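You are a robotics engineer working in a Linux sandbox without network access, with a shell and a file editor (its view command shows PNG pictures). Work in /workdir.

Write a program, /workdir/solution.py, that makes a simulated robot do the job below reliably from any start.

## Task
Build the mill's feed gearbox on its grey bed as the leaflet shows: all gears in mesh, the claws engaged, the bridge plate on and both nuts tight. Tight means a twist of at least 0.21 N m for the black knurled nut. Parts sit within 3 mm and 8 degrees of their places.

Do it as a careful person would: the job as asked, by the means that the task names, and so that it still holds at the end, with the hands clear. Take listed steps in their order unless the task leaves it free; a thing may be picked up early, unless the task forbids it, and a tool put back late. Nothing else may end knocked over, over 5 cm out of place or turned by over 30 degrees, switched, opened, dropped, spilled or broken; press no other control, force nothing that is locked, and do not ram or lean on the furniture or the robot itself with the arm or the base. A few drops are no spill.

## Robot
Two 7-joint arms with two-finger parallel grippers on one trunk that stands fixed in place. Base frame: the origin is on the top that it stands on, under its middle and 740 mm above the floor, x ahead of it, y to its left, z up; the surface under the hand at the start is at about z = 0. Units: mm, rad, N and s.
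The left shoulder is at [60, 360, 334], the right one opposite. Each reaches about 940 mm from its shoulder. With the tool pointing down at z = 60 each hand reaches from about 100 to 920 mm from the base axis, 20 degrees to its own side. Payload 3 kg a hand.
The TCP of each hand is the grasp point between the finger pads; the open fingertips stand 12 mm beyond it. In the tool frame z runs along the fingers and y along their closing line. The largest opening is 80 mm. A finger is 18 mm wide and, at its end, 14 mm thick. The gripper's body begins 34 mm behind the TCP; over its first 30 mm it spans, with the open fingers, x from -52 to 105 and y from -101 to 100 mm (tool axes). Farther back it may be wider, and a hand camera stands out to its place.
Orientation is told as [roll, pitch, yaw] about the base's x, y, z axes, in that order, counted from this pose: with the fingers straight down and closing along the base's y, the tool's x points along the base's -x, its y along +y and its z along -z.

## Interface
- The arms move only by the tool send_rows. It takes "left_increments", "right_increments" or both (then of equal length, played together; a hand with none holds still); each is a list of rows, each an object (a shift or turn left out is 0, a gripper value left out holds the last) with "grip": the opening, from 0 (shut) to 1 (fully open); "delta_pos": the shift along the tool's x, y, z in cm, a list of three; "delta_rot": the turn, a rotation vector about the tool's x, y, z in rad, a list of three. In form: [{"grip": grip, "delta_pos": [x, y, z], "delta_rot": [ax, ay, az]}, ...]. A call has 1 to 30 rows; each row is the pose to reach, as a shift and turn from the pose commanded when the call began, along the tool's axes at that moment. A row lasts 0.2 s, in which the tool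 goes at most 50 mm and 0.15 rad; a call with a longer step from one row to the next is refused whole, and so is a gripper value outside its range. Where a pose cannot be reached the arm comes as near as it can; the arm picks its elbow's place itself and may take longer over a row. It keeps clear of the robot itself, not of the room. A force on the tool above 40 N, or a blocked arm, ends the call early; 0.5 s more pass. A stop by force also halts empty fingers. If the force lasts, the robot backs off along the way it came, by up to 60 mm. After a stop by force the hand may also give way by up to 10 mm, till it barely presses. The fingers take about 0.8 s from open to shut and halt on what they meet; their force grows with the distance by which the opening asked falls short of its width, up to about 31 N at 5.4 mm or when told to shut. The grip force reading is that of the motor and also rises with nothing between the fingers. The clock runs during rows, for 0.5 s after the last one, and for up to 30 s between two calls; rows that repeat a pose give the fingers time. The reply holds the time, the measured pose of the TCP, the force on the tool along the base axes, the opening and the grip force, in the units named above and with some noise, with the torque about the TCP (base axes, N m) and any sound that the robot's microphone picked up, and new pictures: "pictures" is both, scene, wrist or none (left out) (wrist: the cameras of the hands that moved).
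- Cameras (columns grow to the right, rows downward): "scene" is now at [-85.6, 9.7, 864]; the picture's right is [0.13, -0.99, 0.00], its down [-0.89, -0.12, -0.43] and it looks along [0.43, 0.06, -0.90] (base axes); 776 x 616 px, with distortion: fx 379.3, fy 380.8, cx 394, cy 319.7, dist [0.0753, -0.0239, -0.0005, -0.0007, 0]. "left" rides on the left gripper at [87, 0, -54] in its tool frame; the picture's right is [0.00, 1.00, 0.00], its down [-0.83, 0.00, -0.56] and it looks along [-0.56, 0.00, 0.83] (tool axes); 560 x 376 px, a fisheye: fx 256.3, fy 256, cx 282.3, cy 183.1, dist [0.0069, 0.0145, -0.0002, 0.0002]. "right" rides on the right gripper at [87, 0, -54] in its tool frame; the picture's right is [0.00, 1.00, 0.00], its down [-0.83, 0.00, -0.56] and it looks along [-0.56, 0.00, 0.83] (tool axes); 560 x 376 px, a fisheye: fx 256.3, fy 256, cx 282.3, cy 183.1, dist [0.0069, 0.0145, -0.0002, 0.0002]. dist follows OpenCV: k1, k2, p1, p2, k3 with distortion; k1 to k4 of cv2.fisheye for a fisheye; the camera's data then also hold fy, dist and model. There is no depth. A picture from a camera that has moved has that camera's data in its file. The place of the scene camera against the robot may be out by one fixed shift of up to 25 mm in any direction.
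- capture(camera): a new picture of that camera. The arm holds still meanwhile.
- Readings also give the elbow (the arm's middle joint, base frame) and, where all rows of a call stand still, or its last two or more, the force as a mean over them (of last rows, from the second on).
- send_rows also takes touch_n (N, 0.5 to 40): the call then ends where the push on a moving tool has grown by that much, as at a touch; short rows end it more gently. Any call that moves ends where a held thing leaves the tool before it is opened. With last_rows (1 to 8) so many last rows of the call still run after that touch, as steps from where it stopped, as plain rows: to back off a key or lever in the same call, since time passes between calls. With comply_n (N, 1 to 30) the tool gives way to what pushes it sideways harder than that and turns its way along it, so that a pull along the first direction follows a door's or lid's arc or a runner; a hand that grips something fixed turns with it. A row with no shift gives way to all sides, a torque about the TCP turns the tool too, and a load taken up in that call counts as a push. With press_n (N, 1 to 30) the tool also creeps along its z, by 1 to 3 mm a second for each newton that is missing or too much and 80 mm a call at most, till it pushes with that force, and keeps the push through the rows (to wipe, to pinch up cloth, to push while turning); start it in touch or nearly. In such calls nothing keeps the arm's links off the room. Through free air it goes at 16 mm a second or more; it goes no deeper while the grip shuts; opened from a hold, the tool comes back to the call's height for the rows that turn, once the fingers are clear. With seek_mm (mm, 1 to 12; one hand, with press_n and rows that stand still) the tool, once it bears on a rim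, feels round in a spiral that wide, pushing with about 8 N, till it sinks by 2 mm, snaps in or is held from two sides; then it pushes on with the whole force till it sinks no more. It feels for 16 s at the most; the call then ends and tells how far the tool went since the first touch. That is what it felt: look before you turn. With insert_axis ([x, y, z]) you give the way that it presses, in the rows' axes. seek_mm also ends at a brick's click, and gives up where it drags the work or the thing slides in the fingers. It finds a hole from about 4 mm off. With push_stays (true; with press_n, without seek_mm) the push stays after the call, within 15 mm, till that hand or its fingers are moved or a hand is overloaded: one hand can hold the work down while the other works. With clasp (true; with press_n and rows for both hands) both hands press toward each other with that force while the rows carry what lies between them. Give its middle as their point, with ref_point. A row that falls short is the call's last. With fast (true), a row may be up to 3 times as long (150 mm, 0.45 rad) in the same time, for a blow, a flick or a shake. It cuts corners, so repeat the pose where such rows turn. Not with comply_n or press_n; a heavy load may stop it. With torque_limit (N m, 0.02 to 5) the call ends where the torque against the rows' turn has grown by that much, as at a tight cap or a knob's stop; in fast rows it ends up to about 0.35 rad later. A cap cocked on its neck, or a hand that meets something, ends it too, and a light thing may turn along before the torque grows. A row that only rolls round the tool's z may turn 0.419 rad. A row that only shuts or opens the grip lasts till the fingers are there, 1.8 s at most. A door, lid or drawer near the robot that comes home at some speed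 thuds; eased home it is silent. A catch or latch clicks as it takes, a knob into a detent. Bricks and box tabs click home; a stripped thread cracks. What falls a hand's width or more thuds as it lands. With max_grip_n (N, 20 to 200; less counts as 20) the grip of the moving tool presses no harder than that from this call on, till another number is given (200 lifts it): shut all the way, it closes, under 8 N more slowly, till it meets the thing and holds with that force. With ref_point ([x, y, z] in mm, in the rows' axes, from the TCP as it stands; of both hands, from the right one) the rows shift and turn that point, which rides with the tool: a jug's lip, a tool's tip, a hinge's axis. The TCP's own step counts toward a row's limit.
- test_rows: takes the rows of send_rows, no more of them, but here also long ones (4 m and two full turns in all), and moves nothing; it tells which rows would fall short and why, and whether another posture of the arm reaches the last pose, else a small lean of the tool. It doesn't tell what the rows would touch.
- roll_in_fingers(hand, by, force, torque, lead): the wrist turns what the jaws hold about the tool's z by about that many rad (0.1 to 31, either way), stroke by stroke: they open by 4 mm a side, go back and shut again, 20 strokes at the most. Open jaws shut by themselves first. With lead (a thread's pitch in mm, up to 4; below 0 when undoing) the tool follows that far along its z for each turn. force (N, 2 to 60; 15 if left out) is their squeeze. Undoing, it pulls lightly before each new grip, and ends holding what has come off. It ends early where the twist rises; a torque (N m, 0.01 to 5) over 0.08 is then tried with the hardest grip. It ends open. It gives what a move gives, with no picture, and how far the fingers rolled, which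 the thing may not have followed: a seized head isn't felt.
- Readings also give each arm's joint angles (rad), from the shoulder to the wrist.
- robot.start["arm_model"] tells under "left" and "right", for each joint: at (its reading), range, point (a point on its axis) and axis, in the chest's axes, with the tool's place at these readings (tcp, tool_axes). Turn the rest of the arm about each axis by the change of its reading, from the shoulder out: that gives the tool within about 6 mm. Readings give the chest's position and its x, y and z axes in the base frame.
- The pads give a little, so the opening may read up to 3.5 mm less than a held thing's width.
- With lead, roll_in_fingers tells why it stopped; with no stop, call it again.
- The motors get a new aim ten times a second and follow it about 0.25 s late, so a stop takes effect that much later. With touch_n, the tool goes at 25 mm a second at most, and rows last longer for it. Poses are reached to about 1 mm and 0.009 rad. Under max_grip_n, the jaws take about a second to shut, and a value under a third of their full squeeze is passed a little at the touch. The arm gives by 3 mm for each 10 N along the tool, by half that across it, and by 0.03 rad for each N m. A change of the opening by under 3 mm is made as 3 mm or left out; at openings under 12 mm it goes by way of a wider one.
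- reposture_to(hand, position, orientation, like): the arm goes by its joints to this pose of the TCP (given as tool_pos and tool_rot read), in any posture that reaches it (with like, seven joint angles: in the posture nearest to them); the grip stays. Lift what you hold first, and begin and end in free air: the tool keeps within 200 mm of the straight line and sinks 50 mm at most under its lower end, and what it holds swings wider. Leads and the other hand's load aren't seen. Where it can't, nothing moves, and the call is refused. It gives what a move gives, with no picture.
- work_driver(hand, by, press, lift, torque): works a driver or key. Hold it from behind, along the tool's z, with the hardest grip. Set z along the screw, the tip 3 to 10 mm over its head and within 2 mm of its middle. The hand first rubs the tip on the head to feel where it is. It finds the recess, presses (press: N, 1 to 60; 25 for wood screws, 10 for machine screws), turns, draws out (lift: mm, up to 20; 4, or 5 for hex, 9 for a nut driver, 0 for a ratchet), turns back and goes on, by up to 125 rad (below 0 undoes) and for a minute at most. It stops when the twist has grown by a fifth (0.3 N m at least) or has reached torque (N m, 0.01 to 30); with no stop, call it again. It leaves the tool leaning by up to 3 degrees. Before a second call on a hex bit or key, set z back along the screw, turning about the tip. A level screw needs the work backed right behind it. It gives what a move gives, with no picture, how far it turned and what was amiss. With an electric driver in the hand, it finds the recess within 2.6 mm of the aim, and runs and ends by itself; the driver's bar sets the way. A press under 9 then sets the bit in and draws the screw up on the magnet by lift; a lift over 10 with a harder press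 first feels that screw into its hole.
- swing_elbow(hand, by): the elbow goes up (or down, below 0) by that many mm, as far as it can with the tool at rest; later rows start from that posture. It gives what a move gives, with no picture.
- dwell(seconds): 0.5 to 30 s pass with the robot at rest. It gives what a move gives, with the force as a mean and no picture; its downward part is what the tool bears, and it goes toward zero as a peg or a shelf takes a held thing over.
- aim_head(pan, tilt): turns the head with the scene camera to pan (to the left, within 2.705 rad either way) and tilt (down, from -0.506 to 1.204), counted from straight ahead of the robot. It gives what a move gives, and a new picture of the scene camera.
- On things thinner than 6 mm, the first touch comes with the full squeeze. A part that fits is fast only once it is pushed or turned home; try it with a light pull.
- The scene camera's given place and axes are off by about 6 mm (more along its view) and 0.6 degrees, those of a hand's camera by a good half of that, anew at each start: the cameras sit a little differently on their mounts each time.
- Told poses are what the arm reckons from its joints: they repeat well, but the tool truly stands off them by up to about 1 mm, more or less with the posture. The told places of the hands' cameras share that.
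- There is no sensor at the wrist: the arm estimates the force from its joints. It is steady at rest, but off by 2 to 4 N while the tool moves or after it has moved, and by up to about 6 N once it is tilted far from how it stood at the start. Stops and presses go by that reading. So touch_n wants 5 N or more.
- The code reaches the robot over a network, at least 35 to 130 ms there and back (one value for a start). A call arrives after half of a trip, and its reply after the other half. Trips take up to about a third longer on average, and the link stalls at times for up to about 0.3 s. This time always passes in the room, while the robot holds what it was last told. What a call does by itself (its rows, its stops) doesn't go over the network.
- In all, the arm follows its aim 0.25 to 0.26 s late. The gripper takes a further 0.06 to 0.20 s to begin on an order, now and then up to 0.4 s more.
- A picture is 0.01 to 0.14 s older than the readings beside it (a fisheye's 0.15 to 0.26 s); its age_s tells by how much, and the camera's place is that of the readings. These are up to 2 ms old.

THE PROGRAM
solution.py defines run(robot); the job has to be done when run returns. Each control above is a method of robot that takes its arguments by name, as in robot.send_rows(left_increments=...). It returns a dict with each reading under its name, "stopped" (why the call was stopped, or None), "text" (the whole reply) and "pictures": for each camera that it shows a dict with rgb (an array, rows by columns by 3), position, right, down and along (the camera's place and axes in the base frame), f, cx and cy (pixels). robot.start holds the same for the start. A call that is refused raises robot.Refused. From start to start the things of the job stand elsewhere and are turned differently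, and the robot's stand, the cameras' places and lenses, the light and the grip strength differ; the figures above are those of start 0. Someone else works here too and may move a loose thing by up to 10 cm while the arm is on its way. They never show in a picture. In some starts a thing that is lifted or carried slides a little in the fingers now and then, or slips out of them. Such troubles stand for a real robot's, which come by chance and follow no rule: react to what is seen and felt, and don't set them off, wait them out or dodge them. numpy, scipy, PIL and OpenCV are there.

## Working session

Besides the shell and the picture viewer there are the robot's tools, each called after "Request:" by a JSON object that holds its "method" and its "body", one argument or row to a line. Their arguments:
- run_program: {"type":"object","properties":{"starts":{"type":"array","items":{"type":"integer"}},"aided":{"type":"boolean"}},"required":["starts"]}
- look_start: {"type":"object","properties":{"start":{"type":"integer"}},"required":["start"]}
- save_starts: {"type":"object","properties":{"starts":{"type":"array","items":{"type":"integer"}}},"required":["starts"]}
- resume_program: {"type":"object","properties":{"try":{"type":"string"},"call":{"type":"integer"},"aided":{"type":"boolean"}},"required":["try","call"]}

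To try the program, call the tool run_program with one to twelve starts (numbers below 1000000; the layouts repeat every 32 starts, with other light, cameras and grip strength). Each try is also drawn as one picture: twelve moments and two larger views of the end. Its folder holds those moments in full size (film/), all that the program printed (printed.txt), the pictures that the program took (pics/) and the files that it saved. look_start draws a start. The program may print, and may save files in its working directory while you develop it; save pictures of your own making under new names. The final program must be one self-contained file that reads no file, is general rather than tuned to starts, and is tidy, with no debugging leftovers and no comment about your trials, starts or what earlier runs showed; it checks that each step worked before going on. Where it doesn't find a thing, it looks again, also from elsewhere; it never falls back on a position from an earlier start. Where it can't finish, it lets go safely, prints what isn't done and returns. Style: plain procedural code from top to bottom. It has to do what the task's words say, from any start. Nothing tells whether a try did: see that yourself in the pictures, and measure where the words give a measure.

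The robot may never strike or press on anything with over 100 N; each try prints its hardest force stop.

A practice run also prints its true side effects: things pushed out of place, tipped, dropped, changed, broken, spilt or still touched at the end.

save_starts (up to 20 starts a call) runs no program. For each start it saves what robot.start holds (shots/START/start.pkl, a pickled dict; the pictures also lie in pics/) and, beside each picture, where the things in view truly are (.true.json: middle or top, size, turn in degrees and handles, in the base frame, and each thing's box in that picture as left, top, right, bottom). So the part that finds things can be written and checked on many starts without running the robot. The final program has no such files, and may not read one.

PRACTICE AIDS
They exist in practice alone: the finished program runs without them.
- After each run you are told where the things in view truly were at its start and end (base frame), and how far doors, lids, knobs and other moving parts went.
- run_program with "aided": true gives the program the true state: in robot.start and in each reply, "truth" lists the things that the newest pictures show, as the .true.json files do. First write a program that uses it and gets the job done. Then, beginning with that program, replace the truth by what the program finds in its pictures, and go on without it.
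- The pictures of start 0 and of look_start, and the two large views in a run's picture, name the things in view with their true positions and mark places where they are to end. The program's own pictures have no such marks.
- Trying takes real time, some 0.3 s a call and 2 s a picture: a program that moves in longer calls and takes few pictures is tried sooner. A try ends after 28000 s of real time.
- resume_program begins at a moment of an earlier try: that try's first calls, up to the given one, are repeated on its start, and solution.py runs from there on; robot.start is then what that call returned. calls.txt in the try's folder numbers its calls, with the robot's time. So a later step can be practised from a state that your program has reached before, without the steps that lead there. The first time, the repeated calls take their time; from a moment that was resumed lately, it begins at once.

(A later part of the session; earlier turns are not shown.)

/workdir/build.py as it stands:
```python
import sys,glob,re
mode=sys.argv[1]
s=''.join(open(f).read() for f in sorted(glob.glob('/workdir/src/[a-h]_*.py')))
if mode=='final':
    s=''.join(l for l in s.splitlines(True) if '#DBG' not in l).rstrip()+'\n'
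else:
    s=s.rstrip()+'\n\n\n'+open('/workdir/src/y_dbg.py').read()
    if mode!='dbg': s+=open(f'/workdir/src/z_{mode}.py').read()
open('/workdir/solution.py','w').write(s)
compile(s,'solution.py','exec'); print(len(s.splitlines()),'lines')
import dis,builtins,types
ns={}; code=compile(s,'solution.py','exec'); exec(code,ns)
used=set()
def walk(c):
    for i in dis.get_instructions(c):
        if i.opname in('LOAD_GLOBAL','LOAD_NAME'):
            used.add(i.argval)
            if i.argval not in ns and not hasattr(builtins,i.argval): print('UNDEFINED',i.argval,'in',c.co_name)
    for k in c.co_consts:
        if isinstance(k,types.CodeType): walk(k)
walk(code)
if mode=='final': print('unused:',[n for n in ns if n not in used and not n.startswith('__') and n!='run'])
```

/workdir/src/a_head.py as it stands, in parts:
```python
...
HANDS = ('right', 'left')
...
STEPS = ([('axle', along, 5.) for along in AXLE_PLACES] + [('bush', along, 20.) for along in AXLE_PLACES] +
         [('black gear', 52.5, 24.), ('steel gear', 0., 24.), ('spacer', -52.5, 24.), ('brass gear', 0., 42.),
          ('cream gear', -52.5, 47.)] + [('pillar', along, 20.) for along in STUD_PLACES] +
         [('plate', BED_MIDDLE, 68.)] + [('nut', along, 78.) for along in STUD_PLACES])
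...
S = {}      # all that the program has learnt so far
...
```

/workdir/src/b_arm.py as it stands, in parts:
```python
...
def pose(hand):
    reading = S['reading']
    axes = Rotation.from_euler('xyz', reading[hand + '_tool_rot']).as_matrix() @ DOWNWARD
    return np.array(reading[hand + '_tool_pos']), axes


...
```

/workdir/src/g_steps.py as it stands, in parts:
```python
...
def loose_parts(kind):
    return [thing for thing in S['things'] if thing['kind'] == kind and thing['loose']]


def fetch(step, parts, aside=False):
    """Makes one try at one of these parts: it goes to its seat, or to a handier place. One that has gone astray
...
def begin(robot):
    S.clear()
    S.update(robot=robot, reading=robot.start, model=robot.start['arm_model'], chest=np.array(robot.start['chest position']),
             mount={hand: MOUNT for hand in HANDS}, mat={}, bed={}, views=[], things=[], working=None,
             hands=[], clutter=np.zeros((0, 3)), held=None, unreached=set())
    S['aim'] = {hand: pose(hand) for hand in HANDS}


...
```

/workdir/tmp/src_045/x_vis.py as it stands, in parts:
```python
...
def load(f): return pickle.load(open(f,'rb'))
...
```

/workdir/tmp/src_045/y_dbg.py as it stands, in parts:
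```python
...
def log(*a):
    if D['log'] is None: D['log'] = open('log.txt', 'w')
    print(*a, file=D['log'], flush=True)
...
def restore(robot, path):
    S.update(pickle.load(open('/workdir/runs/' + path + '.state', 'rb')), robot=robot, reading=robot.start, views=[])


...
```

```bash
cd /workdir; grep -vE "way not clear|no posture|try lean" runs/049_start122/log.txt | sed -n 1,90p | cut -c1-200; awk '{print}' runs/049_start122/calls.txt | sed -n 195,275p | cut -c1-150
```

```text
bed 0.7551172971725464 [264. 144.   0.] 1.5707963267948966
mount left 21 [-0.92 -2.94 -3.43] [-5.96  5.49  0.06] [267.54 156.83] 1.5699 px [0.12 0.36 0.68]
studs left [7.547066742554307, 3.4147590026259422]
mount right 24 [-5.18 -1.39  5.65] [-5.07  6.08  1.45] [267.15 157.62] 1.5708 px [0.12 0.38 0.6 ]
studs right [7.571671970188618, 3.0586488801054657]
stock stand [240.   394.83   0.  ] 0.65 err 2.3
stock plate [388.    62.83   0.  ] 0.86 err 1.3
stock cream gear [ 392.   -125.17    0.  ] 0.74 err 1.5
stock steel gear [282.   -59.17   0.  ] 0.67 err 1.3
stock brass gear [ 290.   -155.17    0.  ] 0.52 err 1.5
stock bush [414.   268.83   0.  ] 0.60 err 0.2
stock bush [344.   266.83   0.  ] 0.57 err 1.5
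stock bush [110.   142.83   0.  ] 0.45 err 1.5
stock pillar [460.   326.83   0.  ] 0.67 err 1.5
stock pillar [456.   396.83   0.  ] 0.58 err 0.8
stock spacer [476.    88.83   0.  ] 0.61 err 0.8
stock black gear [ 140.   -191.17    0.  ] 0.53 err 0.2
stock nut [178.     8.83   0.  ] 0.75 err 0.8
stock nut [166.   312.83   0.  ] 0.75 err 1.0
SAVE survey t 148.9
later nut [166.   312.83   0.  ] None
DRAG nut [166.   312.83   0.  ] right ('drag', 0.0, -0.45, np.float64(-10.8)) cost 25.8 t 148.9
later nut [166.   312.83   0.  ] None
('axle', 52.5, 5.0) right (0.0, 0.0, 0.0, 24.0, 0) [240.   394.83   6.  ] lean 0.00 cost 4.7 True t 148.9
('axle', 52.5, 5.0) right (0.0, 0.0, 0.0, 24.0, 0) [231.24 355.81   6.  ] lean 0.00 cost 6.4 True t 148.9
('axle', 52.5, 5.0) right (0.2, 0.0, 0.0, 24.0, -13) [248.76 433.86   6.  ] lean 0.00 cost 8.8 True t 148.9
('axle', 52.5, 5.0) left (0.7, 0.0, 0.0, 24.0, -42) [248.76 433.86   6.  ] lean 0.00 cost 20.8 True t 148.9
   fit axle [247.86 435.26   6.  ] moved [-0.9  1.4  0. ] 0.00 score 0.71 truth 0.9
   grip left width 9.4 [ 0.04 -0.46 -0.18]
   down [-0.35 -0.08  4.7 ]  [-0.4, -0.2, 5.6]
SAVE step1 t 220.2
('axle', 0.0, 5.0) left (0.8, 0.0, 0.0, 24.0, -46) [240.   394.83   6.  ] lean 0.00 cost 21.4 True t 220.2
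   fit axle [238.4  397.53   6.  ] moved [-1.6  2.7  0. ] 0.00 score 0.84 truth 0.7
   grip left width 9.2 [ 0.45 -0.29  0.18]
   down [-0.15  0.18  4.8 ] stopped in row 15  [-2.1, -1.0, 1.6]
SAVE step2 t 256.4
('axle', -52.5, 5.0) right (-0.35, 0.0, 0.0, 24.0, 22) [231.24 355.81   6.  ] lean 0.00 cost 20.9 True t 256.4
   fit axle [229.84 357.11   6.  ] moved [-1.4  1.3  0. ] 0.00 score 0.69 truth 0.9
   grip right width 9.4 [-0.64 -0.31 -0.56]
   down [ 0.22 -0.12  5.  ]  [-1.1, 0.2, 2.6]
SAVE step3 t 298.2
later nut [166.   312.83   0.  ] None
DRAG nut [166.   312.83   0.  ] right ('drag', 0.0, -0.55, np.float64(-10.8)) cost 11.5 t 298.2
later nut [166.   312.83   0.  ] None
('bush', 52.5, 20.0) right (0.0, 0.0, 0.0, 30.0, 0) [110.   142.83   0.  ] lean 0.00 cost 3.3 True t 298.2
   fit bush [109.8  143.33   0.  ] moved [-0.2  0.5  0. ] 0.00 score 0.97 truth 1.0
   grip right width 15.3 [ 0.3   0.07 -0.1 ]
   down [ 0.11  0.08 19.9 ]  [0.3, 1.0, 3.4]
SAVE step4 t 350.8
('bush', 0.0, 20.0) right (0.0, 0.0, 0.0, 30.0, 0) [344.   266.83   0.  ] lean 0.00 cost 4.7 True t 350.8
   fit bush [343.   268.03   0.  ] moved [-1.   1.2  0. ] 0.00 score 0.97 truth 0.0
   grip right width 15.3 [-0.3  -0.13 -0.3 ]
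   down [ 0.11  0.26 20.  ]  [-0.3, 0.1, 6.2]
SAVE step5 t 386.2
('bush', -52.5, 20.0) left (0.0, 0.0, 0.0, 30.0, 0) [414.   268.83   0.  ] lean 0.00 cost 2.8 True t 386.2
   fit bush [414.7  269.03   0.  ] moved [0.7 0.2 0. ] 0.00 score 0.96 truth 0.7
   grip left width 15.1 [0.   0.27 0.5 ]
   down [ 0.15  0.29 20.  ] stopped in row 9 ( [0.6, 0.3, 3.1]
SAVE step6 t 424.6
('black gear', 52.5, 24.0) left (0.2, 0.0, 0.0, 38.0, -8) [ 140.   -191.17    0.  ] lean 0.00 cost 8.6 True t 424.6
   fit black gear [ 139.4  -192.57    0.  ] moved [-0.6 -1.4  0. ] 0.00 score 0.70 truth 1.7
   grip left width 24.5 [-0.2  -0.23  0.35]
   down [-0.17 -0.35 23.5 ]  [-1.8, 0.2, 6.6]
SAVE step7 t 464.5
('steel gear', 0.0, 24.0) right (0.0, 0.0, 0.0, 41.0, 0) [282.   -59.17   0.  ] lean 0.00 cost 5.9 True t 464.5
   fit steel gear [281.5  -60.47   0.  ] moved [-0.5 -1.3  0. ] 0.00 score 0.61 truth 0.7
   grip right width 27.4 [-0.3   0.27  0.1 ]
   down [ 0.58  0.31 33.8 ] stopped in row 4 ( [1.6, 2.4, -3.0]
   STOP send_rows stopped in row 5 (right hand): it sank and bears again, or is held from two sides; the commanded pose is now the measured one [array([267.6, 155.4,  49. ]), array([145.9, 852.3, 380.
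   SEEK [267.09 155.28  24.2 ] 519.6 stopped in row 5 (right hand): it sank and bears again, or is held from two sides; the commanded pose is now the measured one
   down [ 0.02 -0.05 24.  ]  [-0.1, 0.6, 2.8]
   felt [-0.05  0.68 24.5 ]  [-0.7, 1.0, 5.4]
   FELT steel gear tilt 0.0 0.5 likely 0.0
SAVE step8 t 541.2
('spacer', -52.5, 24.0) left (0.0, 0.0, 0.0, 38.0, 0) [476.    88.83   0.  ] lean 0.00 cost 6.7 True t 541.2
   fit spacer [476.8   87.53   0.  ] moved [ 0.8 -1.3  0. ] 0.00 score 0.85 truth 0.9
   grip left width 24.0 [-0.3  -0.03  0.1 ]
   down [ 0.31  0.38 23.7 ] stopped in row 7 ( [0.1, 0.1, 2.2]
SAVE step9 t 580.9
('brass gear', 0.0, 42.0) right (0.0, 0.0, 0.0, 58.0, 0) [ 290.   -155.17    0.  ] lean 0.00 cost 5.1 True t 580.9
   fit brass gear [ 288.3  -153.67    0.  ] moved [-1.7  1.5  0. ] 0.00 score 0.80 truth 0.8
   grip right width 44.0 [-0.4  -0.53  0.2 ]
   down [ 0.54 -0.19 41.7 ]  [0.1, 0.1, 3.4]
   felt [-0.07  0.05 41.8 ]  [-0.8, 1.3, 4.9]
   FELT brass gear tilt 0.0 -0.2 likely -0.3
SAVE step10 t 629.9
('cream gear', -52.5, 47.0) right (0.0, 0.0, 0.0, 83.0, 0) [ 392.   -125.17    0.  ] lean 0.00 cost 1.6 True t 629.9
   fit cream gear [ 390.9  -124.97    0.  ] moved [-1.1  0.2  0. ] 0.00 score 0.62 truth 1.0
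   grip right width 68.7 [0.2  0.27 0.2 ]
   down [ 0.22 -0.36 47.2 ] stopped in row 24  [0.4, 2.7, 1.4]
195 253.6 s send_rows
196 255.2 s send_rows
197 256.4 s send_rows
198 258.6 s send_rows
199 265.2 s reposture_to
200 265.3 s test_rows
201 266.8 s reposture_to
202 269.9 s reposture_to
203 270.0 s test_rows
204 272.0 s send_rows
205 274.0 s send_rows
206 275.0 s send_rows
207 276.7 s send_rows
208 277.8 s send_rows
209 278.7 s send_rows
210 279.5 s send_rows
211 282.1 s send_rows
212 283.9 s send_rows
213 285.1 s send_rows
214 285.3 s test_rows
215 286.7 s send_rows
216 289.1 s reposture_to
217 289.2 s test_rows
218 290.1 s send_rows
219 291.2 s send_rows
220 294.8 s send_rows
221 297.0 s send_rows
222 298.2 s send_rows
223 311.7 s test_rows
224 311.9 s test_rows
225 312.0 s test_rows
226 312.1 s test_rows
227 312.2 s test_rows
228 312.3 s test_rows
229 312.4 s test_rows
230 312.5 s test_rows
231 312.6 s test_rows
232 316.8 s test_rows
233 317.6 s send_rows
234 320.3 s reposture_to
235 320.4 s test_rows
236 321.9 s send_rows
237 323.5 s send_rows
238 324.5 s send_rows
239 326.1 s send_rows
240 327.1 s send_rows
241 328.2 s send_rows
242 329.1 s send_rows
243 331.3 s send_rows
244 332.9 s send_rows
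245 334.3 s send_rows
246 334.5 s test_rows
247 335.9 s send_rows
248 337.2 s reposture_to
249 337.4 s test_rows
250 338.4 s send_rows
251 339.2 s send_rows
252 345.6 s send_rows
253 348.0 s send_rows
254 349.6 s send_rows
255 350.8 s send_rows
256 351.5 s test_rows
257 352.5 s send_rows
258 355.2 s reposture_to
259 355.3 s test_rows
260 356.3 s send_rows
261 357.9 s send_rows
262 358.9 s send_rows
263 360.8 s send_rows
264 361.8 s send_rows
265 362.9 s send_rows
266 363.7 s send_rows
267 366.0 s send_rows
268 367.6 s send_rows
269 369.1 s send_rows
270 369.3 s test_rows
271 370.1 s send_rows
272 372.4 s reposture_to
273 372.5 s test_rows
274 373.3 s send_rows
275 374.1 s send_rows
```

```bash
cd /workdir; cat src/e_survey.py; cat src/c_see.py
```

```text
# ---------------------------------------------------------------- looking round

def look_round(hand, spots):
    views = []
    for spot in spots:
        pos, axes = around_shoulder(hand, *spot)
        if S['bed']:
            pos[0] = min(pos[0], S['bed'][hand][0] + WALL_DISTANCE - 150)
            if abs(pos[1] - S['bed'][hand][1]) > KIT_REACH + 100:
                continue
        if travel(hand, pos, axes):
            views.append(look(hand))
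    return views


def look_over_bench():
    return [view for hand in S['hands'] for view in look_round(hand, NEAR_SPOTS + FAR_SPOTS)]


def find_bed():
    grid = floor_grid((300, 0), 300, 900, 3.)
    for shift in (0., .25):
        for hand in HANDS:
            S['views'] += look_round(hand, [(inward + shift, *rest) for inward, *rest in NEAR_SPOTS])
        scores, yaws = long_scores(S['views'], 'bed', grid, np.pi / 2 + np.arange(-.5, .51, .05))
        score, place, index = peaks(scores, grid, 1)[0]
        log('bed', score, place, yaws[index])  #DBG
        if score > .4:
            S['bed'] = {hand: np.r_[place[:2], yaws[index]] for hand in HANDS}
            return
    raise Stuck('the bed was not found')


def fit_mount(hand, views):
    """Fits how a camera really sits on its hand, and where the bed is, to the bed's holes in these views."""
    def misses(values, sightings):
        S['mount'][hand] = MOUNT[0] + values[:3], MOUNT[1] @ cv2.Rodrigues(values[3:6])[0]
        S['bed'][hand] = values[6:]
        errors = [project(view, on_bed(hand, along, BED_TOP)) - pixel for view, along, pixel in sightings]
        return np.r_[np.ravel(errors) / .3, values[:3] / 4, values[3:6] / .008]

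    values = np.r_[np.zeros(6), S['bed'][hand]]
    for reach in (22., 8., 3.):
        sightings = []
        for view in views:
            for along in AXLE_PLACES:
                place, contrast = find_hole(view, on_bed(hand, along, BED_TOP), HOLE_RADIUS, reach)
                if contrast > .12 and sample(view['open'], project(view, place + 8 * RING)).min() > .99:
                    sightings.append((view, along, project(view, place)))
        if len(sightings) < 9:
            return False
        values = least_squares(misses, values, loss='soft_l1', x_scale='jac', args=(sightings,)).x
    errors = np.abs(misses(values, sightings)[:-6]) * .3
    log('mount', hand, len(sightings), values[:3], values[3:6] * 1000, values[6:8], round(values[8], 4), 'px', np.percentile(errors, [50, 90, 100]))  #DBG
    return np.median(errors) < .5


def orient_bed(hand, views):
    """The studs stand at unequal distances from the middle axle; they tell which end of the bed is which."""
    evidence = [sum(fit_edges([view], dict(kind='stud', place=on_bed(hand, way * along, BED_TOP), yaw=0., lean=0.), LEVEL, 1.)[1]
                    for view in views for along in STUD_PLACES) for way in (1, -1)]
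    log('studs', hand, evidence)  #DBG
    if evidence[1] > evidence[0]:
        S['bed'][hand] = S['bed'][hand] + (0., 0., np.pi)


def calibrate(hand):
    """Looks at the bed's holes from places along it, with the hand turned all ways. Tells whether the fit is good."""
    views = []
    for shift in (0., .35):
        for twist, along, z in ((-1.8, -70, 145), (-1.1, 70, 215), (-.4, 70, 145), (.3, -70, 215),
                                (1., -70, 145), (1.7, 70, 145), (2.4, 0, 215), (3., 0, 145)):
            line = on_bed(hand, along) - shoulder(hand)
            pos, axes = around_shoulder(hand, SIDE[hand] * bearing(line), np.clip(np.hypot(*line[:2]), 340, 740), z)
            if travel(hand, pos, turn(UP, SIDE[hand] * (twist + shift)) @ axes):
                views.append(look(hand))
        if fit_mount(hand, views):
            orient_bed(hand, views)
            S['views'] += views[1::2]
            return True
    return False


def survey():
    """Finds the bed, calibrates the arms that reach it, and takes pictures of all the bench around it."""
    find_bed()
    for hand in HANDS[::-1]:
        if apart(on_bed(hand, 0.), shoulder(hand)) < 800 and calibrate(hand):
            S['hands'].append(hand)
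            S['views'] += look_round(hand, FAR_SPOTS)
    if not S['hands']:
        raise Stuck("the bed's holes could not be measured")
    S['views'] = [view for view in S['views'] if view['hand'] in S['hands']]


# ---------------------------------------------------------------- what stands where

def best_spot(views, kind, grid, others, near=None):
    """The likeliest place on the grid for a loose thing of that kind, clear of the others, as (score, place, yaw)."""
    if is_flat(kind):
        scores, yaws = long_scores(views, kind, grid, np.arange(0, np.pi, .05))
    else:
        scores, yaws = round_scores(views, kind, grid), np.zeros(grid.shape[:2])
    for other in others:
        scores[footprint(other, grid, 7.)] = -1
    scores[np.abs(grid[..., 1] - on_bed(S['hands'][0], 0.)[1]) > KIT_REACH] -= .3
    if near is not None:
        scores[np.linalg.norm(grid - near, axis=2) > 9] = -1
    score, place, index = peaks(scores, grid, 1)[0]
    return score, place, yaws[index]


def take_stock():
    """Lists the bed and the kit's parts, the most distinct kinds first."""
    hand = S['hands'][0]
    for kind in ('bed', 'lugs'):
        add_thing(kind, on_bed(hand, BED_MIDDLE), S['bed'][hand][2], loose=False)
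    for along in STUD_PLACES:
        add_thing('stud', on_bed(hand, along, BED_TOP), loose=False)
    grid = floor_grid((290, S['bed'][hand][1]), 290, KIT_REACH + 60, 2.)
    for kind in ('stand', 'plate', 'cream gear', 'steel gear', 'brass gear', 'bush', 'bush', 'bush',
                 'pillar', 'pillar', 'spacer', 'black gear', 'nut', 'nut'):
        score, place, yaw = best_spot(S['views'], kind, grid, S['things'])
        add_thing(kind, place, yaw)
        log('stock', kind, place, '%.2f' % score, 'err %.1f' % terr(S['things'][-1]))  #DBG
        if kind == 'stand':
            for along in STAND_PLACES:
                add_thing('axle', at_height(place + along * heading(yaw), STAND_FLOOR))
    S['stock'] = [dict(thing) for thing in S['things']]


def map_clutter():
    """Whatever else hides the mat from all sides is in the way, and so is the wall. Leaflets lean away from their foot."""
    cell, levels = 8., np.array([3., 15., 28., 42., 56., 70., 90., 115., 145., 180., 220.])
    bed = on_bed(S['hands'][0], 0.)
    grid = floor_grid((480, bed[1]), 256, KIT_REACH + 200, cell)
    points = grid + levels[:, None, None, None] * UP
    solid = np.ones(points.shape[:-1], bool)
    for view in S['views']:
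        mat = cv2.erode(np.float32(likeness(view, 'mat') > .2) * view['open'], np.ones((3, 3)))
        solid &= sample(mat, project(view, points)) < .5
    solid[5:] = np.logical_and.accumulate(solid[5:])
    for thing in S['things']:
        solid[:, footprint(thing, grid, 22.)] = False
    for hand in HANDS:
        solid[3:, np.linalg.norm(grid - at_height(shoulder(hand), 0), axis=2) < 260] = False
    height = (solid * (1.15 * levels + 6)[:, None, None]).max(0)
    beyond_mat = (grid[..., 0] <= 480) & (np.convolve(solid[0].all(0), np.ones(11), 'same') > 0)
    height[beyond_mat] = np.minimum(height[beyond_mat], 60.)
    for row in np.flatnonzero(grid[:, 0, 0] > 480):
        height[row] = np.minimum(height[row], height[row - 1] + 1.45 * cell + 4 * (height[row - 1] == 0))
    layers = [grid[height > z] + np.minimum(height[height > z], z + 20)[:, None] * UP for z in np.arange(0., 270., 20.)]
    wall = [(bed[0] + WALL_DISTANCE, y, z) for y in np.arange(-1000., 1000., 25.) for z in np.arange(0., 600., 25.)]
    S['clutter'] = np.vstack(layers + [wall])
    S['height'] = (grid, height)  #DBG


# ---------------------------------------------------------------- pictures

def make_view(hand, picture, pos, axes):
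    """A hand camera's picture, with its colours told against those of the green mat."""
    logs = np.log(cv2.GaussianBlur(picture['rgb'].astype(np.float32), (0, 0), .7) + 4)
    smooth = cv2.GaussianBlur(logs, (0, 0), 2)
    green = (2 * smooth[..., 1] - smooth[..., 0] - smooth[..., 2] > .28) & (smooth[..., 1] > 3.3)
    green[:, :40] = green[:, -40:] = green[310:] = False
    if green.sum() > 8000 or hand not in S['mat']:
        S['mat'][hand] = np.median(smooth[green] if green.any() else smooth.reshape(-1, 3), 0)
    logs -= S['mat'][hand]
    colours = np.dstack([logs.mean(2), logs[..., 0] - logs[..., 1], logs[..., 2] - logs[..., 1]])
    view = dict(hand=hand, pos=pos, axes=axes, colours=colours, dist=np.array(picture['dist']),
                focal=np.array([picture['f'], picture['fy']]), centre=np.array([picture['cx'], picture['cy']]))
    view['open'] = open_pixels(view)
    return view


def camera_place(view):
    pos, axes = S['mount'][view['hand']]
    return view['pos'] + view['axes'] @ pos, view['axes'] @ axes


def project(view, points):
    pos, axes = camera_place(view)
    seen = (points - pos) @ axes
    off = np.hypot(seen[..., 0], seen[..., 1]) + 1e-9
    angle = np.arctan2(off, seen[..., 2])
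    bent = angle * np.polyval(np.r_[view['dist'][::-1], 1.], angle ** 2)
    return seen[..., :2] * (bent / off)[..., None] * view['focal'] + view['centre']


def open_pixels(view):
    """The part of the picture that is inside the lens and not hidden by the hand."""
    mask = np.zeros(view['colours'].shape[:2], np.float32)
    cv2.circle(mask, np.int32(view['centre']), 275, 1, -1)
    mask[:2] = mask[308:] = 0
    inner = S['reading'][view['hand'] + '_gripper_width'] / 2
    for side in (-1, 1):
        corners = np.array([(x, side * y, z) for x in (-14, 14)
                            for y, z in ((inner - 4, 16), (inner + 18, 16), (inner + 31, -20), (inner - 4, -34))])
        outline = cv2.convexHull(np.int32(project(view, view['pos'] + corners @ view['axes'].T)))
        cv2.fillConvexPoly(mask, outline, 0)
    return mask


def sample(image, pixels):
    flat = np.float32(pixels).reshape(-1, pixels.shape[-2], 2)
    values = cv2.remap(image, flat[..., 0], flat[..., 1], cv2.INTER_LINEAR)
    return values.reshape(pixels.shape[:-1] + image.shape[2:])


def likeness(view, colour):
    middle, spread = COLOURS[colour]
    return np.exp(-.5 * (((view['colours'] - np.float32(middle)) / np.float32(spread)) ** 2).sum(2))


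def shows(view, point, radius):
    return sample(view['open'], project(view, point + radius * RING)).mean() > .9


# ---------------------------------------------------------------- finding things by their colour

def mosaic(views, colour, grid, z):
    """How much the level z looks like that colour, mostly as the nearest views show it."""
    total, weight = np.zeros((2,) + grid.shape[:2], np.float32)
    points = grid + z * UP
    for view in views:
        pixels = project(view, points)
        distance = np.linalg.norm(points - camera_place(view)[0], axis=2)
        share = np.float32(sample(view['open'], pixels) * (400 / np.maximum(distance, 300)) ** 6)
        total += share * sample(likeness(view, colour), pixels)
        weight += share
    return total / (weight + .01)


def mean_over(image, mask):
    return cv2.filter2D(image, -1, np.float32(mask) / max(mask.sum(), 1), borderType=cv2.BORDER_CONSTANT)


def round_scores(views, kind, grid):
    """For each place, how much a standing part of that kind seems to be there."""
    part, cell = THINGS[kind], grid[1, 0, 0] - grid[0, 0, 0]
    inner, outer, z = part['face']
    reach = cell * np.ceil((outer + 12) / cell)
    radius = np.linalg.norm(floor_grid((0, 0), reach, reach, cell), axis=2)
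    top = mosaic(views, part['colour'], grid, z)
    score = mean_over(top, (radius >= inner) & (radius <= outer))
    score -= .8 * mean_over(top, (radius > outer + 5) & (radius < outer + 11))
    score -= .4 * mean_over(top, radius < min(inner, 8.5) - 2)
    return score


def long_scores(views, kind, grid, yaws):
    """For each place, how much a flat thing of that kind seems to be there, and how it is turned."""
    size, cell = np.array(THINGS[kind]['size']), grid[1, 0, 0] - grid[0, 0, 0]
    reach = cell * np.ceil((size[0] / 2 + 20) / cell)
    around = floor_grid((0, 0), reach, reach, cell)
    top = mosaic(views, THINGS[kind]['colour'], grid, size[2])
    scores = []
    for yaw in yaws:
        out = np.abs(around @ turn(UP, yaw))[..., :2] - size[:2] / 2
        beside, beyond = (out[..., 0] < 0) & (abs(out[..., 1] - 6) < 4), (out[..., 1] < 0) & (abs(out[..., 0] - 6) < 4)
        scores.append(mean_over(top, out.max(2) < 0) - .5 * mean_over(top, beside) - .3 * mean_over(top, beyond))
    return np.max(scores, 0), np.array(yaws)[np.argmax(scores, 0)]


def peaks(score, grid, count, spacing=20.):
    """The best places of a score map, as (score, place, index)."""
    score, found = score.copy(), []
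    for _ in range(count):
        index = np.unravel_index(score.argmax(), score.shape)
        found.append((float(score[index]), grid[index].copy(), index))
        score[np.linalg.norm(grid - grid[index], axis=2) < spacing] = -9
    return found
```

```bash
cd /workdir; cat > src/z_t9.py <<'EOF'



_call = call
def call(name, **arguments):
    before = {h: np.array(S['reading'][h + '_joint angles']) for h in HANDS}
    reply = _call(name, **arguments)
    if name in ('reposture_to',):
        r = S['robot'].capture(camera='scene')
        h = arguments.get('hand') or ('left' if 'left_increments' in arguments else 'right')
        log(name, h, pose(h)[0], before[h], np.array(reply[h + '_joint angles']), reply['t'], [t['centre'] for t in r.get('truth') or [] if 'gearbox leaflet' in t['name']])
    return reply
def run(robot):
    begin(robot)
    aim = S['aim']
    restore(robot, '049_start122/step2')
    S['aim'] = aim
    for k in (2, 3, 4):
        while not fetch(STEPS[k], loose_parts(STEPS[k][0])): pass
EOF
python3 build.py t9; tail -5 runs/050_start122/calls.txt; head -3 runs/050_start122/calls.txt
```

```text
1873 lines
215 277.9 s capture
216 278.9 s send_rows
217 279.0 s capture
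218 279.9 s send_rows
219 280.0 s capture
1 2.6 s reposture_to
2 5.6 s reposture_to
3 7.3 s send_rows
```

Request:
{"method": "resume_program", "body": {
  "try": "049_start122",
  "call": 197,
  "aided": true
}}

```text
start 122: the program ran to its end; ended at 481 s after 164 calls; force stops 0; side effects: none; picture: runs/051_start122/film.png
truly, at the start (base frame, mm): steel axle middle [247.0, 435.0, 44.0], turned -103.0 degrees; steel axle middle [238.0, 396.0, 44.0], turned -103.0 degrees; flanged bush middle [414.0, 269.0, 24.0], turned 75.0 degrees; steel axle middle [230.0, 357.0, 44.0], turned -103.0 degrees; flanged bush middle [343.0, 268.0, 24.0], turned -98.0 degrees; steel gear middle [281.0, -60.0, 12.0], turned -173.0 degrees; brass gear middle [289.0, -154.0, 12.0], turned 27.0 degrees; short spacer middle [476.0, 88.0, 12.0], turned -48.0 degrees; cream gear middle [391.0, -124.0, 9.0], turned -119.0 degrees; blue pillar middle [456.0, 396.0, 24.0], turned 180.0 degrees; blue pillar middle [459.0, 328.0, 24.0], turned 29.0 degrees; bridge plate middle [387.0, 62.0, 5.0], turned -102.0 degrees; black knurled nut middle [165.0, 313.0, 9.0], turned -98.0 degrees; gearbox leaflet middle [631.0, 150.0, 133.0], turned -90.0 degrees; axle stand middle [238.0, 396.0, 10.0], turned -103.0 degrees
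truly, at the end (base frame, mm): flanged bush middle [267.0, 157.0, 44.0], turned 165.0 degrees; black gear middle [140.0, -191.0, 21.0], turned -140.0 degrees; steel gear middle [281.0, -60.0, 12.0], turned -173.0 degrees; brass gear middle [289.0, -154.0, 12.0], turned 27.0 degrees; short spacer middle [476.0, 88.0, 12.0], turned -48.0 degrees; cream gear middle [391.0, -124.0, 9.0], turned -119.0 degrees; blue pillar middle [456.0, 396.0, 24.0], turned 180.0 degrees; bridge plate middle [387.0, 62.0, 5.0], turned -102.0 degrees; axle stand middle [238.0, 397.0, 10.0], turned -102.0 degrees; handwheel leaflet middle [631.0, -530.0, 133.0], turned -90.0 degrees; gearbox leaflet middle [631.0, 150.0, 133.0], turned -90.0 degrees; brass washer middle [402.0, -480.0, 3.0], turned -90.0 degrees; red handwheel middle [402.0, -340.0, 34.0], turned -90.0 degrees
```

```bash
cd /workdir; grep -E "^reposture" runs/051_start122/log.txt | cut -c1-220; python3 - <<'EOF'
import pickle,glob
for f in sorted(glob.glob('runs/049_start122/v*.pkl')):
    d=pickle.load(open(f,'rb'))
    L=[(t['name'],t['centre']) for t in d['truth'] or [] if 'leaflet' in t['name'] and 'gearbox' in t['name']]
    if L: print(f[-24:], d['r']['t'], L)
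EOF
ls runs/049_start122 | grep -v pkl; cat runs/049_start122/printed.txt | head
```

```text
reposture_to left [145.2 853.3 380.6] [ 2.13  0.05 -1.32  2.45 -0.1   1.46 -0.15] [-1.36 -0.17 -0.03  2.14 -0.01  1.18  0.  ] 265.6 []
reposture_to right [ 446.5 -523.6  280.2] [-0.36 -0.18 -0.04  2.15 -0.01  1.17  0.01] [-0.36 -0.32 -0.04  2.56 -0.02  0.9   0.01] 267.3 []
reposture_to right [354.9 356.1 195. ] [-0.36 -0.32 -0.04  2.56 -0.02  0.9   0.01] [ 0.8   0.83  0.46  1.33 -0.03  0.88 -1.09] 270.6 [[631.0, 150.0, 133.0]]
reposture_to right [266.9 105.4 195. ] [ 0.58  0.96  0.8   1.31 -0.4   0.92 -0.9 ] [ 0.07  0.31  1.02  2.23  0.06  0.92 -2.09] 290.0 [[631.0, 150.0, 133.0]]
reposture_to right [259.6 142.6 194.8] [ 0.04  0.32  1.04  2.23  0.04  0.92 -2.08] [ 1.24  0.17 -0.04  2.24  0.01  0.74 -0.89] 303.2 [[631.0, 150.0, 133.0]]
reposture_to right [314.5 210.2 194.8] [ 1.16  0.17  0.03  2.24 -0.01  0.73 -0.88] [ 1.09  0.39  0.06  1.91 -0.03  0.85 -0.59] 320.8 [[631.0, 150.0, 133.0]]
reposture_to right [343.6 266.9 195.3] [ 1.05  0.39  0.1   1.92 -0.05  0.85 -0.58] [ 1.11  0.57  0.04  1.62 -0.03  0.96 -1.98] 339.6 [[631.0, 150.0, 133.0]]
reposture_to right [342.5 268.  194.8] [ 1.11  0.57  0.05  1.62 -0.03  0.96 -1.98] [ 1.1   0.57  0.05  1.62 -0.03  0.96 -1.19] 360.1 []
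reposture_to right [342.1 268.2 194.7] [ 1.08  0.57  0.08  1.62 -0.05  0.96 -1.18] [1.15 0.57 0.   1.62 0.   0.95 0.1 ] 368.5 [[631.0, 150.0, 133.0]]
reposture_to right [ 520.3 -555.1  380.2] [ 1.13  0.56  0.02  1.62 -0.01  0.95  0.11] [-0.33 -0.18 -0.07  2.15 -0.01  1.17  0.01] 382.6 []
reposture_to left [337.6 201.3 194.9] [-1.36 -0.18 -0.04  2.14 -0.01  1.18  0.01] [ 1.   -0.32 -0.56  2.72 -0.04  1.02 -2.71] 387.4 [[631.0, 150.0, 133.0]]
reposture_to left [450.2 -41.3 194.7] [ 1.02 -0.34 -0.6   2.73 -0.02  1.   -2.61] [ 1.87  0.34 -1.02  2.29 -0.06  0.53  1.21] 408.7 [[631.0, 150.0, 133.0]]
reposture_to left [453.6 -40.4 195.2] [ 1.87  0.34 -1.02  2.29 -0.08  0.53  1.23] [ 0.74  0.22  0.05  2.17 -0.01  0.75 -0.51] 428.8 [[631.0, 150.0, 133.0]]
reposture_to left [453.2 -40.8 195. ] [ 0.72  0.22  0.07  2.17 -0.02  0.75 -0.5 ] [ 0.92  0.22 -0.12  2.17  0.04  0.75 -1.59] 436.5 [[631.0, 150.0, 133.0]]
reposture_to left [451.2 -22.3 195.5] [ 0.88  0.22 -0.08  2.17  0.02  0.75 -1.58] [-0.34  0.25  1.07  2.42  0.01  0.33 -0.71] 447.9 []
reposture_to left [294.1 156.6 195.1] [-0.35  0.26  1.08  2.42 -0.02  0.33 -0.69] [0.12 0.32 0.29 2.28 0.4  1.8  0.3 ] 467.1 []
/049_start122/v017_v.pkl 82.7 [('gearbox leaflet', [631.0, 150.0, 133.0])]
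/049_start122/v023_v.pkl 111.5 [('gearbox leaflet', [631.0, 150.0, 133.0])]
art122/v043_low_bush.pkl 400.3 [('gearbox leaflet', [622.0, 298.0, 133.0])]
t122/v048_high_space.pkl 554.6 [('gearbox leaflet', [622.0, 298.0, 133.0])]
rt122/v049_low_space.pkl 557.4 [('gearbox leaflet', [622.0, 298.0, 133.0])]
rt122/v055_low_pilla.pkl 684.4 [('gearbox leaflet', [622.0, 298.0, 133.0])]
t122/v056_high_pilla.pkl 720.8 [('gearbox leaflet', [622.0, 298.0, 133.0])]
rt122/v057_low_pilla.pkl 723.3 [('gearbox leaflet', [622.0, 298.0, 133.0])]
rt122/v059_low_plate.pkl 764.9 [('gearbox leaflet', [622.0, 298.0, 133.0])]
calls.txt
film
film.png
log.txt
pics
printed.txt
solution.py
step1.state
step10.state
step11.state
step12.state
step13.state
step14.state
step15.state
step2.state
step3.state
step4.state
step5.state
step6.state
step7.state
step8.state
step9.state
survey.state
Stopped: no way to take the nut. Not done: nut.
```

```bash
cd /workdir; grep -vE "way not clear|no posture|try lean|^reposture" runs/051_start122/log.txt | cut -c1-220
```

```text
('axle', -52.5, 5.0) right (-0.35, 0.0, 0.0, 24.0, 22) [231.24 355.81   6.  ] lean 0.00 cost 20.9 True t 256.4
   fit axle [229.94 357.41   6.  ] moved [-1.3  1.6  0. ] 0.00 score 0.69 truth 0.6
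   grip right width 9.4 [ 0.36  0.19 -0.46]
   down [ 0.46 -0.37  5.  ] stopped in row 15  [0.0, 0.7, 1.1]
('bush', 52.5, 20.0) right (0.0, 0.0, 0.0, 30.0, 0) [110.   142.83   0.  ] lean 0.00 cost 3.3 True t 298.8
   fit bush [109.9  142.93   0.  ] moved [-0.1  0.1  0. ] 0.00 score 0.96 truth 1.4
   grip right width 15.3 [ 0.   -0.03  0.2 ]
   down [ 0.06 -0.38 20.2 ]  [-0.6, -1.3, 5.5]
('bush', 0.0, 20.0) right (0.0, 0.0, 0.0, 30.0, 0) [344.   266.83   0.  ] lean 0.00 cost 4.7 True t 334.9
   fit bush [342.7  268.03   0.  ] moved [-1.3  1.2  0. ] 0.00 score 0.97 truth 0.3
   grip right width 15.3 [ 0.2   0.37 -0.1 ]
   STOP send_rows stopped in row 4 (right hand): the held thing left the tool; the commanded pose is now the measured one [array([342.7, 268. , 165.5]), array([145.1, 852.9, 380. ])]
DROPPED bush [342.58 268.08 123.6 ] 353.6 stopped in row 4 (right hand): the held thing left the tool; the commanded pose is now the measured one
   CANDIDATE bush [342.58 268.08   0.  ] 1.09 [333.98 201.68  10.26] lean 1.67 yaw 4.63 truly [([334.0, 202.0, 10.0], 96)]
('bush', 0.0, 20.0) left (-0.35, 1.5707963267948966, 0.0, 61.0, -2) [335.85 224.98  12.7 ] lean 1.67 cost 58.0 False t 372.0
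   fit bush [334.55 224.04  12.7 ] moved [-1.3  -0.94  0.  ] 0.12 score 0.78 truth 2.0
   grip left width 47.8 [ 0.26  0.37 -0.06]
   down [-0.22  0.01 13.69] stopped in row 7 ( [-0.4, -1.0, -0.9]
   put down bush [459.78 -63.16  12.7 ] yaw 1.84 lean 1.67 cost 4.2 z 12.7
   CANDIDATE bush [453.52 -40.64   0.  ] 1.27 [454.92 -40.24  10.26] lean 1.67 yaw 1.75 truly [([454.0, -40.0, 10.0], 96)]
('bush', 0.0, 20.0) left (-0.35, 3.141592653589793, 0.0, 30.0, -38) [459.15 -63.23  12.7 ] lean 1.67 cost 16.0 True t 440.0
   fit bush [459.35 -64.33  12.7 ] moved [ 0.2 -1.1  0. ] 0.00 score 0.93 truth 1.7
   grip left width 15.0 [-0.2  -0.16  0.14]
   down [-0.3   0.01 18.92]  [-4.4, -1.7, 6.1]
```

View /workdir/runs/049_start122/film.png

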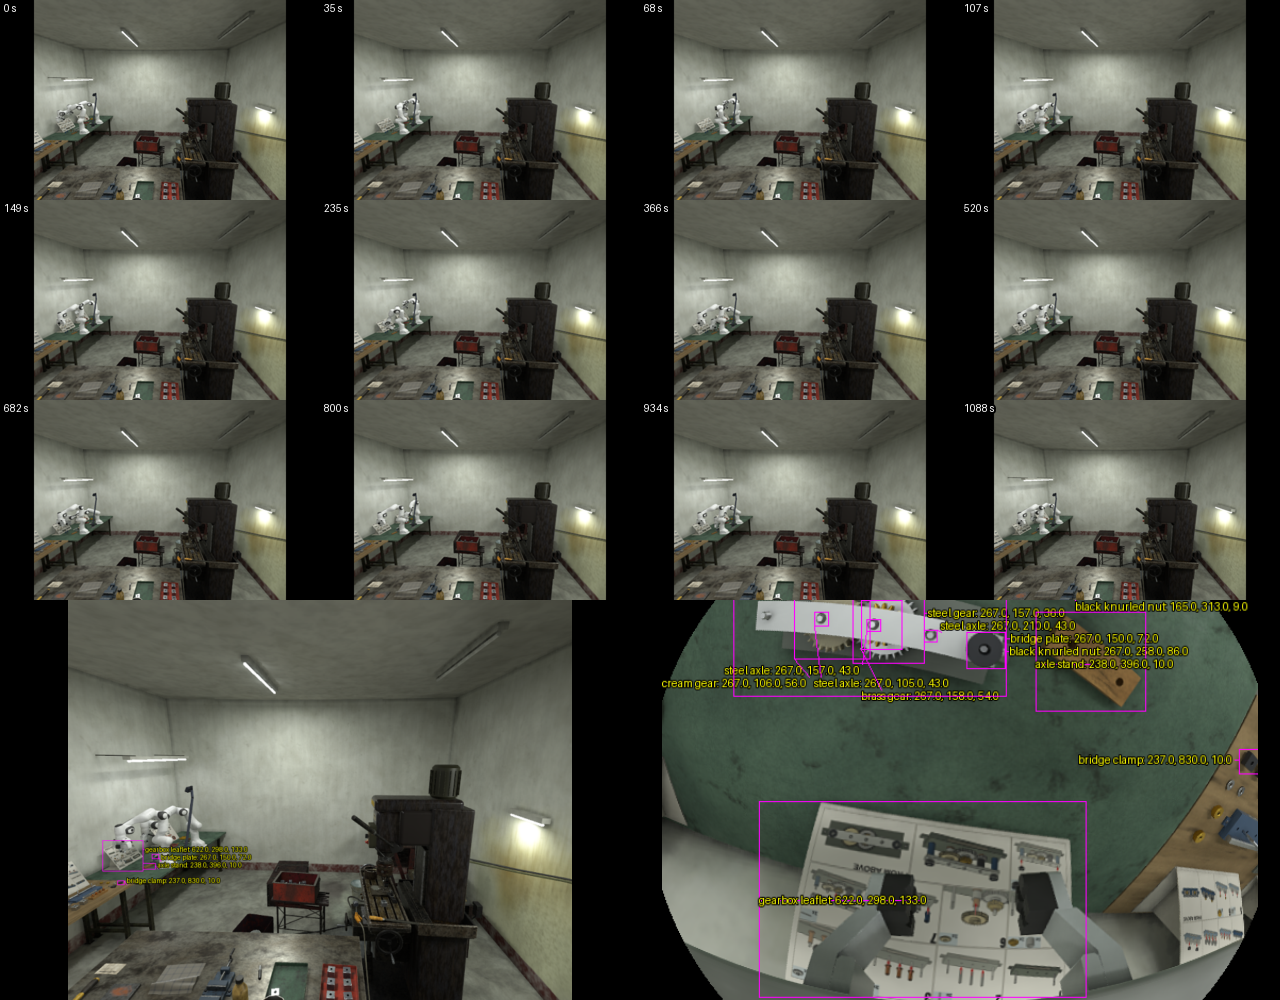

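```bash
cd /workdir; grep -h "FELT" runs/04*/log.txt runs/03[5-9]*/log.txt | awk '{k=$2; if($3=="gear")k=$2" gear"; print k}' | sort | uniq -c; grep -H "FELT" runs/04*/log.txt runs/03[5-9]*/log.txt | grep -E "bush|pillar|spacer|black|axle" | cut -c1-120 | tail -30
```

```text
      1 axle
     20 brass gear
     21 cream gear
      1 spacer
     22 steel gear
runs/045_start129/log.txt:   FELT axle tilt 0.0 0.2 likely 4.6
runs/045_start134/log.txt:   FELT spacer tilt 0.0 0.5 likely 2.0
```

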